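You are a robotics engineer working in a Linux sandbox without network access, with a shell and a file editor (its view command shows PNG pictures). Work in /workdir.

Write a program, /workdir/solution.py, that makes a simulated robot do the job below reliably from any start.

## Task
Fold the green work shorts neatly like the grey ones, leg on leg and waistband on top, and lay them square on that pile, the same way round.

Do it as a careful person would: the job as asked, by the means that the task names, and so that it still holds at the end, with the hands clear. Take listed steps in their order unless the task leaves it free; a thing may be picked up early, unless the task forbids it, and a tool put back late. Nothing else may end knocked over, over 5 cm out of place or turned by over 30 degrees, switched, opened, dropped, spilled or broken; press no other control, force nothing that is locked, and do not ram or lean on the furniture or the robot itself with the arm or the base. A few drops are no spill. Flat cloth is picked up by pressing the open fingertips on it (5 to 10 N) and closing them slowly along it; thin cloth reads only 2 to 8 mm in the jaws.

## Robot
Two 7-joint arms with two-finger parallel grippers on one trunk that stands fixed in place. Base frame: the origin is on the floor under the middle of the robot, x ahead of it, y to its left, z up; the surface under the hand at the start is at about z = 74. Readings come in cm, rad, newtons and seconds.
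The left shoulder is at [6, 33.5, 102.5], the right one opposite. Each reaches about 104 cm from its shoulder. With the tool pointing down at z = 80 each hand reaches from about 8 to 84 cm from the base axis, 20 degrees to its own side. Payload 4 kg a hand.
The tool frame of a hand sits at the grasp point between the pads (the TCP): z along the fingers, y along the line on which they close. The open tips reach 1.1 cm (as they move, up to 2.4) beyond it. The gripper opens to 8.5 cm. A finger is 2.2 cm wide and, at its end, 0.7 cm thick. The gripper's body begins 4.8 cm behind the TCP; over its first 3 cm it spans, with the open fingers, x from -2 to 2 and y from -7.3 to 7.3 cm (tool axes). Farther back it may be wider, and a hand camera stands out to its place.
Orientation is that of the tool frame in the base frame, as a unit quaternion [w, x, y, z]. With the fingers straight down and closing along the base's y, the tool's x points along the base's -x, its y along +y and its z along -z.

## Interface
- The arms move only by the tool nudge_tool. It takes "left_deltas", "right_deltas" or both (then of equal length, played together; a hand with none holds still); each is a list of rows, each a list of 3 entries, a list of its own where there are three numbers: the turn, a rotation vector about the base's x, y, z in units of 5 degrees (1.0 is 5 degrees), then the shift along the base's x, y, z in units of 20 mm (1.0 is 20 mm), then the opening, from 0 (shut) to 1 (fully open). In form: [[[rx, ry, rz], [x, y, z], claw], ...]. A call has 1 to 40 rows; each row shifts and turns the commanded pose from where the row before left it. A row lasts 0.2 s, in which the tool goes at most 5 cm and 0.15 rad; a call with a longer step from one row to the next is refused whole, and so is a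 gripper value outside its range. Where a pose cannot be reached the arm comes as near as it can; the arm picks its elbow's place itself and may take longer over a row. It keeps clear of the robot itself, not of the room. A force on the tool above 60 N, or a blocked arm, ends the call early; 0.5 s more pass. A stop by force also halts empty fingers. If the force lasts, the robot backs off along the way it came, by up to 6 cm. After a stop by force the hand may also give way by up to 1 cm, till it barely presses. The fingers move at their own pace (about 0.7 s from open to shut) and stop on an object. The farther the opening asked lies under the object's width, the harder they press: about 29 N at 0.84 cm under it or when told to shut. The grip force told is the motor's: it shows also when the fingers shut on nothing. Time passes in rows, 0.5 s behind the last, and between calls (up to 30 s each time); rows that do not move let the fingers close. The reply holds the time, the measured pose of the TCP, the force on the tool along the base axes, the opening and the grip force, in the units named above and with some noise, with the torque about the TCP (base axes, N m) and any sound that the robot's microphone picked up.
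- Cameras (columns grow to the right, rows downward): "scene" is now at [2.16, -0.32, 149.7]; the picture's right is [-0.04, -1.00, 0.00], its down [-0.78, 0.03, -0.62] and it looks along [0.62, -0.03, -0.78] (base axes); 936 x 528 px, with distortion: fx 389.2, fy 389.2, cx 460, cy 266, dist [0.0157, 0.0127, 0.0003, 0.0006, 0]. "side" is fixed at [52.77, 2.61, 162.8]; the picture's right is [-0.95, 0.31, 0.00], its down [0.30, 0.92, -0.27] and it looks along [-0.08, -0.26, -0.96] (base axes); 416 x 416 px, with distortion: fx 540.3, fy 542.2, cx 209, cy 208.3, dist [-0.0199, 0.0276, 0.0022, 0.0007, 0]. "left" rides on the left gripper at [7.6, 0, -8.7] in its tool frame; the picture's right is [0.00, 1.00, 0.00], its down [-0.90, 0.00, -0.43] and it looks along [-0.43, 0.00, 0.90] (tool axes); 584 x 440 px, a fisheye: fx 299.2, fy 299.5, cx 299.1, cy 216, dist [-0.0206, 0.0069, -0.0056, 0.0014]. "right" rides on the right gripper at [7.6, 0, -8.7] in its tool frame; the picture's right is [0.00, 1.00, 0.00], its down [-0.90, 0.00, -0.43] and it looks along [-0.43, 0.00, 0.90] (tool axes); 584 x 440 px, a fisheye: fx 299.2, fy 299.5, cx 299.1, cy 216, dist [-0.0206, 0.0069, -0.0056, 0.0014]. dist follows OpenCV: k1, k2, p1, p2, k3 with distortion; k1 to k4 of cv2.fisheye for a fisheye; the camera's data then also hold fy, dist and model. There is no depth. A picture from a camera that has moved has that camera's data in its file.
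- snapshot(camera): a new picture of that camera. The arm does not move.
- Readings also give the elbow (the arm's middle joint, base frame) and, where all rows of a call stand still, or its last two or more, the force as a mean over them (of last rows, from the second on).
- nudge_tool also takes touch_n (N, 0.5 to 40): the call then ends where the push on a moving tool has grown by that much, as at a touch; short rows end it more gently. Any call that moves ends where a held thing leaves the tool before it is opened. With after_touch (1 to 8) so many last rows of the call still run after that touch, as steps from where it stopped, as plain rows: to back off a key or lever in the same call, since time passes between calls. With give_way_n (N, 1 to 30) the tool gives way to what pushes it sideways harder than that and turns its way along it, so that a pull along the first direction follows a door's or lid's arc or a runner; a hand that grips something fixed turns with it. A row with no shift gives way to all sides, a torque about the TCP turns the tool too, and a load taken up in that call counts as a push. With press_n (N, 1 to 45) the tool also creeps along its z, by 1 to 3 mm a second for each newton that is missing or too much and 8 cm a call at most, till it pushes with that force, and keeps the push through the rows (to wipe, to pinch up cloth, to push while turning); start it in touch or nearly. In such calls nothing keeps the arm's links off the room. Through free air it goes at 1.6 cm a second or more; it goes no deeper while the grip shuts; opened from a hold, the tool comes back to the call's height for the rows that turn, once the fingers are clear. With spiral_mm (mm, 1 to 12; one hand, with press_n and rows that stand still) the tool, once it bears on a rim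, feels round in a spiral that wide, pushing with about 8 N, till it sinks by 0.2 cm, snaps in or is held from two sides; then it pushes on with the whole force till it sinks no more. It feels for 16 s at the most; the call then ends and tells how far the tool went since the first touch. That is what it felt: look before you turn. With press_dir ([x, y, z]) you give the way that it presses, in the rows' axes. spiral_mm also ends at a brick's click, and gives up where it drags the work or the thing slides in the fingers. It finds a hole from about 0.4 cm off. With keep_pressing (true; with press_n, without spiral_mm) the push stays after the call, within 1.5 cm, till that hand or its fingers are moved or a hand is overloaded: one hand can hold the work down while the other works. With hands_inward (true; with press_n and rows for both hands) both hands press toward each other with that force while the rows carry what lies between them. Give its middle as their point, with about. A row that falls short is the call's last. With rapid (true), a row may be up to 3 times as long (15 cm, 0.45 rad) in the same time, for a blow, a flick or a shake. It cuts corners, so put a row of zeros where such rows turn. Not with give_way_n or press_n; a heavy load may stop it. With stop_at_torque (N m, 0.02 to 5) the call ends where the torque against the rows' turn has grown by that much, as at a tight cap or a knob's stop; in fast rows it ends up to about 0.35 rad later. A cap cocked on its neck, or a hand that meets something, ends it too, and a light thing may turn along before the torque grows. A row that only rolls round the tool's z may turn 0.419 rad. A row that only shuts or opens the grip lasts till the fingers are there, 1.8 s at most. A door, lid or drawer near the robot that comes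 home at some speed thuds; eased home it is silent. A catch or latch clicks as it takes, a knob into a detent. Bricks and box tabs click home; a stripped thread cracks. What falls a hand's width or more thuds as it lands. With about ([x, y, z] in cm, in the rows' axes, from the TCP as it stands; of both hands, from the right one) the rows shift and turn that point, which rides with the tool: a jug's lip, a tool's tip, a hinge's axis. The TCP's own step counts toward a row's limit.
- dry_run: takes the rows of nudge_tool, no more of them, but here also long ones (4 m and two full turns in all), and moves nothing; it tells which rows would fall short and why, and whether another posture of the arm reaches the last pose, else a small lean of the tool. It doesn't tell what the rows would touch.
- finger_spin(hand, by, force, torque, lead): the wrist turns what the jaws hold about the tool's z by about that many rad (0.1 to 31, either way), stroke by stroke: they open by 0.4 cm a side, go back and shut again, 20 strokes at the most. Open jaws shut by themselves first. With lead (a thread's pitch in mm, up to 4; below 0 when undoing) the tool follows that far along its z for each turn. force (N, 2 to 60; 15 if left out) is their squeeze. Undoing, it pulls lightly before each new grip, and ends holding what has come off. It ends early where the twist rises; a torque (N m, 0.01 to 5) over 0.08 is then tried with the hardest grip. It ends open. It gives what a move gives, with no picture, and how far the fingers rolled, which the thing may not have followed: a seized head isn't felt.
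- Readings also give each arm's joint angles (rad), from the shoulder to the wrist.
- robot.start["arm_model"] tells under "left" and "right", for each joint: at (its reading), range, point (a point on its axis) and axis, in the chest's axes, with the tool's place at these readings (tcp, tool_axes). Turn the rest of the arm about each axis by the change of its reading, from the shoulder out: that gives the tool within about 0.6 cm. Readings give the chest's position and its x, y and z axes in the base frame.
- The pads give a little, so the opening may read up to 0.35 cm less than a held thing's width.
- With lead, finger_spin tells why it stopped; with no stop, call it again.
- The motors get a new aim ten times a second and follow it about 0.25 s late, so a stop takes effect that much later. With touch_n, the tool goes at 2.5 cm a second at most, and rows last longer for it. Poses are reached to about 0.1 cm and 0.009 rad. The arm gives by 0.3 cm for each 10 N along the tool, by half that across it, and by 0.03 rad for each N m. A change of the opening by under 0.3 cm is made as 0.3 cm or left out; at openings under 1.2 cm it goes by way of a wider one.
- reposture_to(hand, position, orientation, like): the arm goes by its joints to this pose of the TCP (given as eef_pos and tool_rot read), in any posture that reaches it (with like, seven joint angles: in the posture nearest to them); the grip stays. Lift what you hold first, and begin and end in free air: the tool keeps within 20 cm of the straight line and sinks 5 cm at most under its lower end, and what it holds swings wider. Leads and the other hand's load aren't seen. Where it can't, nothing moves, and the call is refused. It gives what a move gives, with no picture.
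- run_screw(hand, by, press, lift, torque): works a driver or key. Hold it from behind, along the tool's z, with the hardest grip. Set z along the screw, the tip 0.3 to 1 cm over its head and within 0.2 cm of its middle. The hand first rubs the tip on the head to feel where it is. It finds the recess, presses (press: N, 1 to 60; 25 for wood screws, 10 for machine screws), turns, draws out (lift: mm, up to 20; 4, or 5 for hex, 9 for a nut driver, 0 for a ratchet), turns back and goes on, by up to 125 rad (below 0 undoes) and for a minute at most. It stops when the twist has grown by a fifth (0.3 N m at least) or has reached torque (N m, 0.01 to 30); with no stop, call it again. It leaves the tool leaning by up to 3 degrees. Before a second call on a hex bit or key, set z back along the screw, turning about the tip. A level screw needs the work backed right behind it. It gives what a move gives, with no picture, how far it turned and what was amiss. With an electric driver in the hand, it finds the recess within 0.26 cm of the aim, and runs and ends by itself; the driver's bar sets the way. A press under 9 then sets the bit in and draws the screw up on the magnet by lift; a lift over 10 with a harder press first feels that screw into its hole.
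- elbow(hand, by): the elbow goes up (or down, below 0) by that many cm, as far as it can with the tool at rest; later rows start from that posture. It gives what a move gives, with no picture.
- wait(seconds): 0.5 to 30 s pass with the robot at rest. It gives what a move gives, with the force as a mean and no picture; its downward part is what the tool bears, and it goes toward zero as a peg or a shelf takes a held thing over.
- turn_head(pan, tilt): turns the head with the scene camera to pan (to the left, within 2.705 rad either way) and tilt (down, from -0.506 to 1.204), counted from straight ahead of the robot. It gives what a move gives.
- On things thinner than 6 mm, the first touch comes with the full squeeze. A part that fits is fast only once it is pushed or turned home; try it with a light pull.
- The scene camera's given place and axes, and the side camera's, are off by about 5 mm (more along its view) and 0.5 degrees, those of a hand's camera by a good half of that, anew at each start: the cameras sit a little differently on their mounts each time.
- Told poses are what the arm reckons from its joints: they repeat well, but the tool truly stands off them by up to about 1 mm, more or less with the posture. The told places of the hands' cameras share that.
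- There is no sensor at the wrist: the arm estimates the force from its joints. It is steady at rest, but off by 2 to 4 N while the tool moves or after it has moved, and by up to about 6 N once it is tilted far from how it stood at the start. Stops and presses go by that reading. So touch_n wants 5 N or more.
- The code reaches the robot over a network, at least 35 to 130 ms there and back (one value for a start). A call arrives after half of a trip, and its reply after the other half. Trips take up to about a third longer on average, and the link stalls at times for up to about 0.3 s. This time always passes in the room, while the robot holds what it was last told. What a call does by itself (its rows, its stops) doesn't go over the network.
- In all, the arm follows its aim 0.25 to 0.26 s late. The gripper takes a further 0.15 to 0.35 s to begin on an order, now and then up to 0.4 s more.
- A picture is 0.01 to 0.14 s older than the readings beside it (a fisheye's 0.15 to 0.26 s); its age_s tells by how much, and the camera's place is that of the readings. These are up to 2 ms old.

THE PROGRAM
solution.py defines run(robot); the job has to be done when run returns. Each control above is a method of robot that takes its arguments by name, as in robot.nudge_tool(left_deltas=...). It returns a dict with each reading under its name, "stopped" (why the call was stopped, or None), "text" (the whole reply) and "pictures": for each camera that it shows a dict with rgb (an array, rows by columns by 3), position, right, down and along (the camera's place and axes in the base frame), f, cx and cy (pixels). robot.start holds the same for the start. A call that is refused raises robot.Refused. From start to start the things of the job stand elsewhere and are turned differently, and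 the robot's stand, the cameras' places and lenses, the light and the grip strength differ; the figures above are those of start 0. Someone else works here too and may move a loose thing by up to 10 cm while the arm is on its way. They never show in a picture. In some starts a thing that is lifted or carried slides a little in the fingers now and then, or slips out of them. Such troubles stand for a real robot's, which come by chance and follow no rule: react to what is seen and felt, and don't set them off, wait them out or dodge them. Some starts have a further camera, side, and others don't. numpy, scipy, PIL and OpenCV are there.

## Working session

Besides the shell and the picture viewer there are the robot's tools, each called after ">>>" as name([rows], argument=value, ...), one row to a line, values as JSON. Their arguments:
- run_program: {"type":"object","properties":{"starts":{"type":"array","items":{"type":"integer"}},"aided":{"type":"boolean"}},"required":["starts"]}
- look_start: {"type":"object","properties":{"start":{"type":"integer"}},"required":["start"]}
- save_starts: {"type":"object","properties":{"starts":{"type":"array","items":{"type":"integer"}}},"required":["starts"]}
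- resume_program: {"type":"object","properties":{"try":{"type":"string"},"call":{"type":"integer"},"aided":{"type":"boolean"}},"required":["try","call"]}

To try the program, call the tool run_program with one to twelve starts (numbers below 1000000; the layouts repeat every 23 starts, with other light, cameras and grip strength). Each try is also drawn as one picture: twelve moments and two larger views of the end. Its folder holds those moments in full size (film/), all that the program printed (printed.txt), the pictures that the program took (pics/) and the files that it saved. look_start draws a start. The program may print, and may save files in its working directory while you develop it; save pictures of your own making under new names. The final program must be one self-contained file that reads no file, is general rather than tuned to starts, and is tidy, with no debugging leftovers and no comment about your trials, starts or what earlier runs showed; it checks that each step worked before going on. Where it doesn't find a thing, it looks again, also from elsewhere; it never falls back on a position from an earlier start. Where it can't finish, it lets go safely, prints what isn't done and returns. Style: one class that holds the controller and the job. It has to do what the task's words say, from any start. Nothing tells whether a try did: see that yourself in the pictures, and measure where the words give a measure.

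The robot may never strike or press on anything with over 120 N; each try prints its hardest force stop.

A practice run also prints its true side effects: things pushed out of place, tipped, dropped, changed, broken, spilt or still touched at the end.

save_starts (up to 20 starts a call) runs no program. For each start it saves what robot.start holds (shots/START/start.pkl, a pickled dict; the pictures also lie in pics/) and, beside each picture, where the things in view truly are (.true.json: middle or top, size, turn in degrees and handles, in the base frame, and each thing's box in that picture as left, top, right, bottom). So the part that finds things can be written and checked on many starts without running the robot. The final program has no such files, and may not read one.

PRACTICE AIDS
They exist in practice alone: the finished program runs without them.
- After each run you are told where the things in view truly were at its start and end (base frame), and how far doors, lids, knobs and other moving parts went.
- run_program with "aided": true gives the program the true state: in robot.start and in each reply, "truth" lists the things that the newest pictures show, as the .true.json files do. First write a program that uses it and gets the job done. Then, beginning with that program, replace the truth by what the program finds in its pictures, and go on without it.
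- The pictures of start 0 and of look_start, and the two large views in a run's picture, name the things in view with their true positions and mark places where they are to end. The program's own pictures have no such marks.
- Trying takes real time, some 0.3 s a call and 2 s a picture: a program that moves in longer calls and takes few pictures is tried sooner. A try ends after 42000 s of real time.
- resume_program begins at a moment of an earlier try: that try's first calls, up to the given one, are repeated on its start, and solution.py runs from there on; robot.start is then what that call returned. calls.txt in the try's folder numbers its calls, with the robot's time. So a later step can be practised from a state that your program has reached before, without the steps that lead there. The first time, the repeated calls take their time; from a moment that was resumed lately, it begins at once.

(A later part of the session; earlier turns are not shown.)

View /workdir/out/a.png

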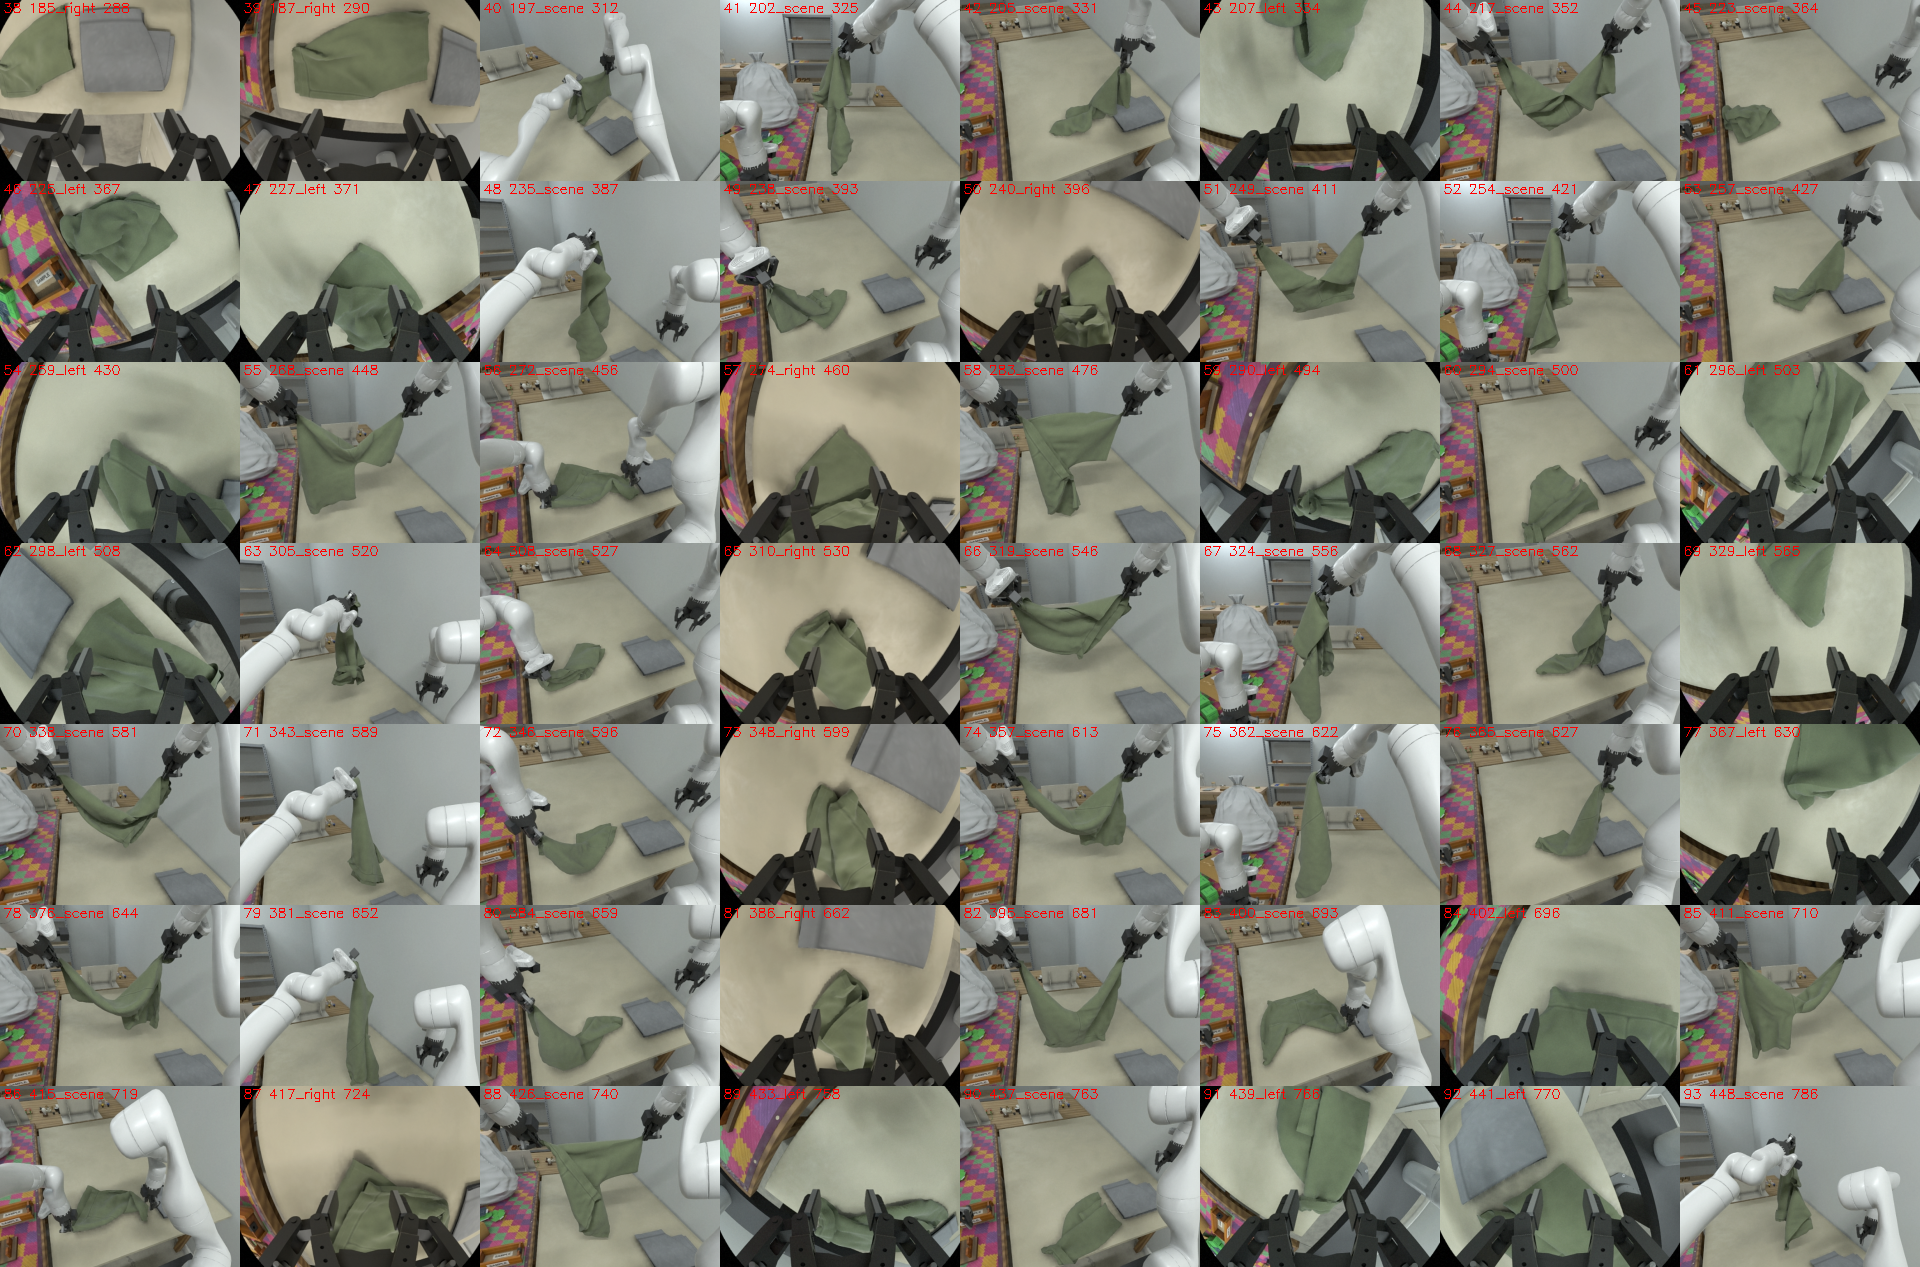

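View /workdir/out/b.png

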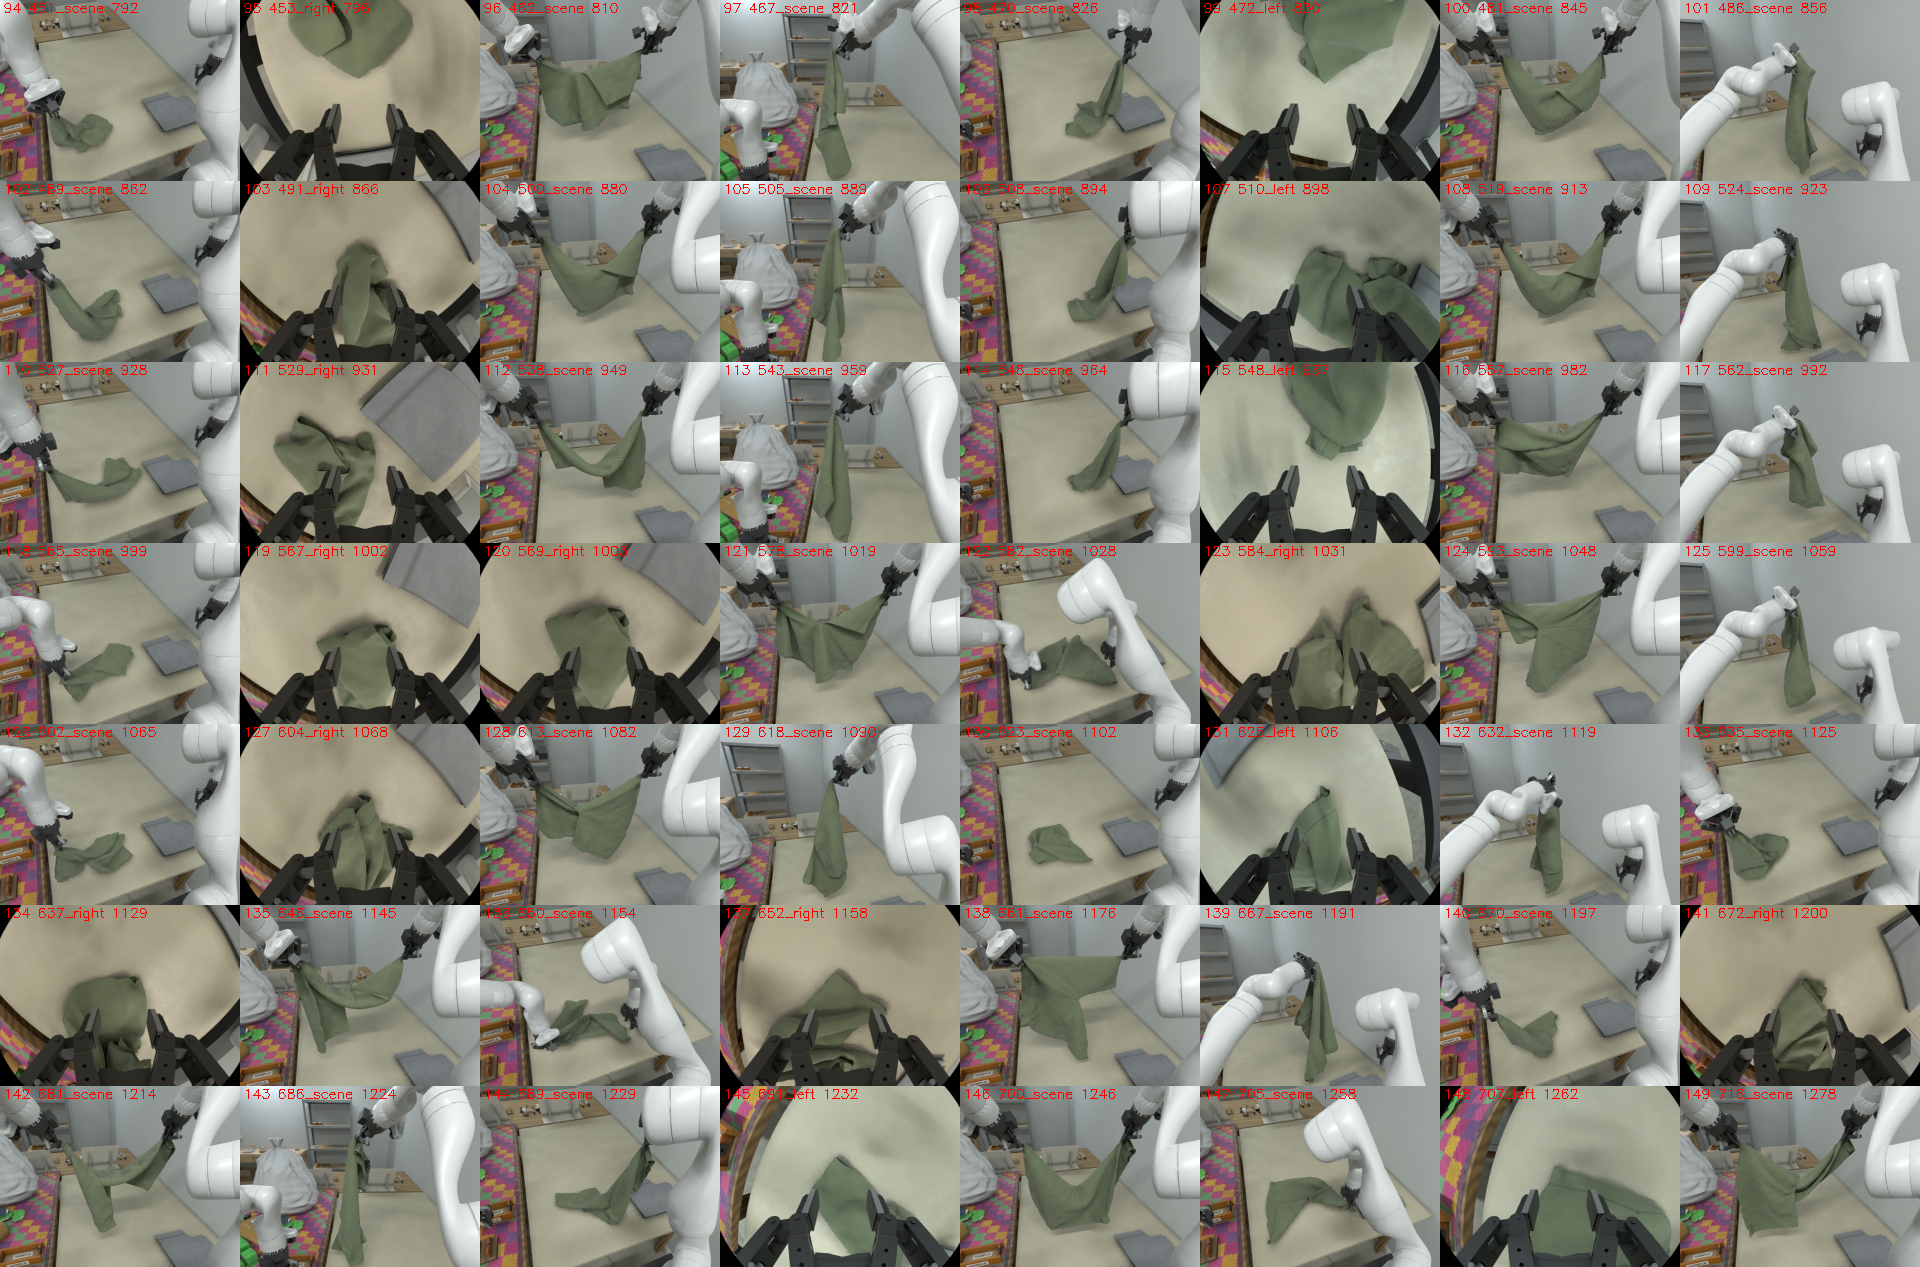

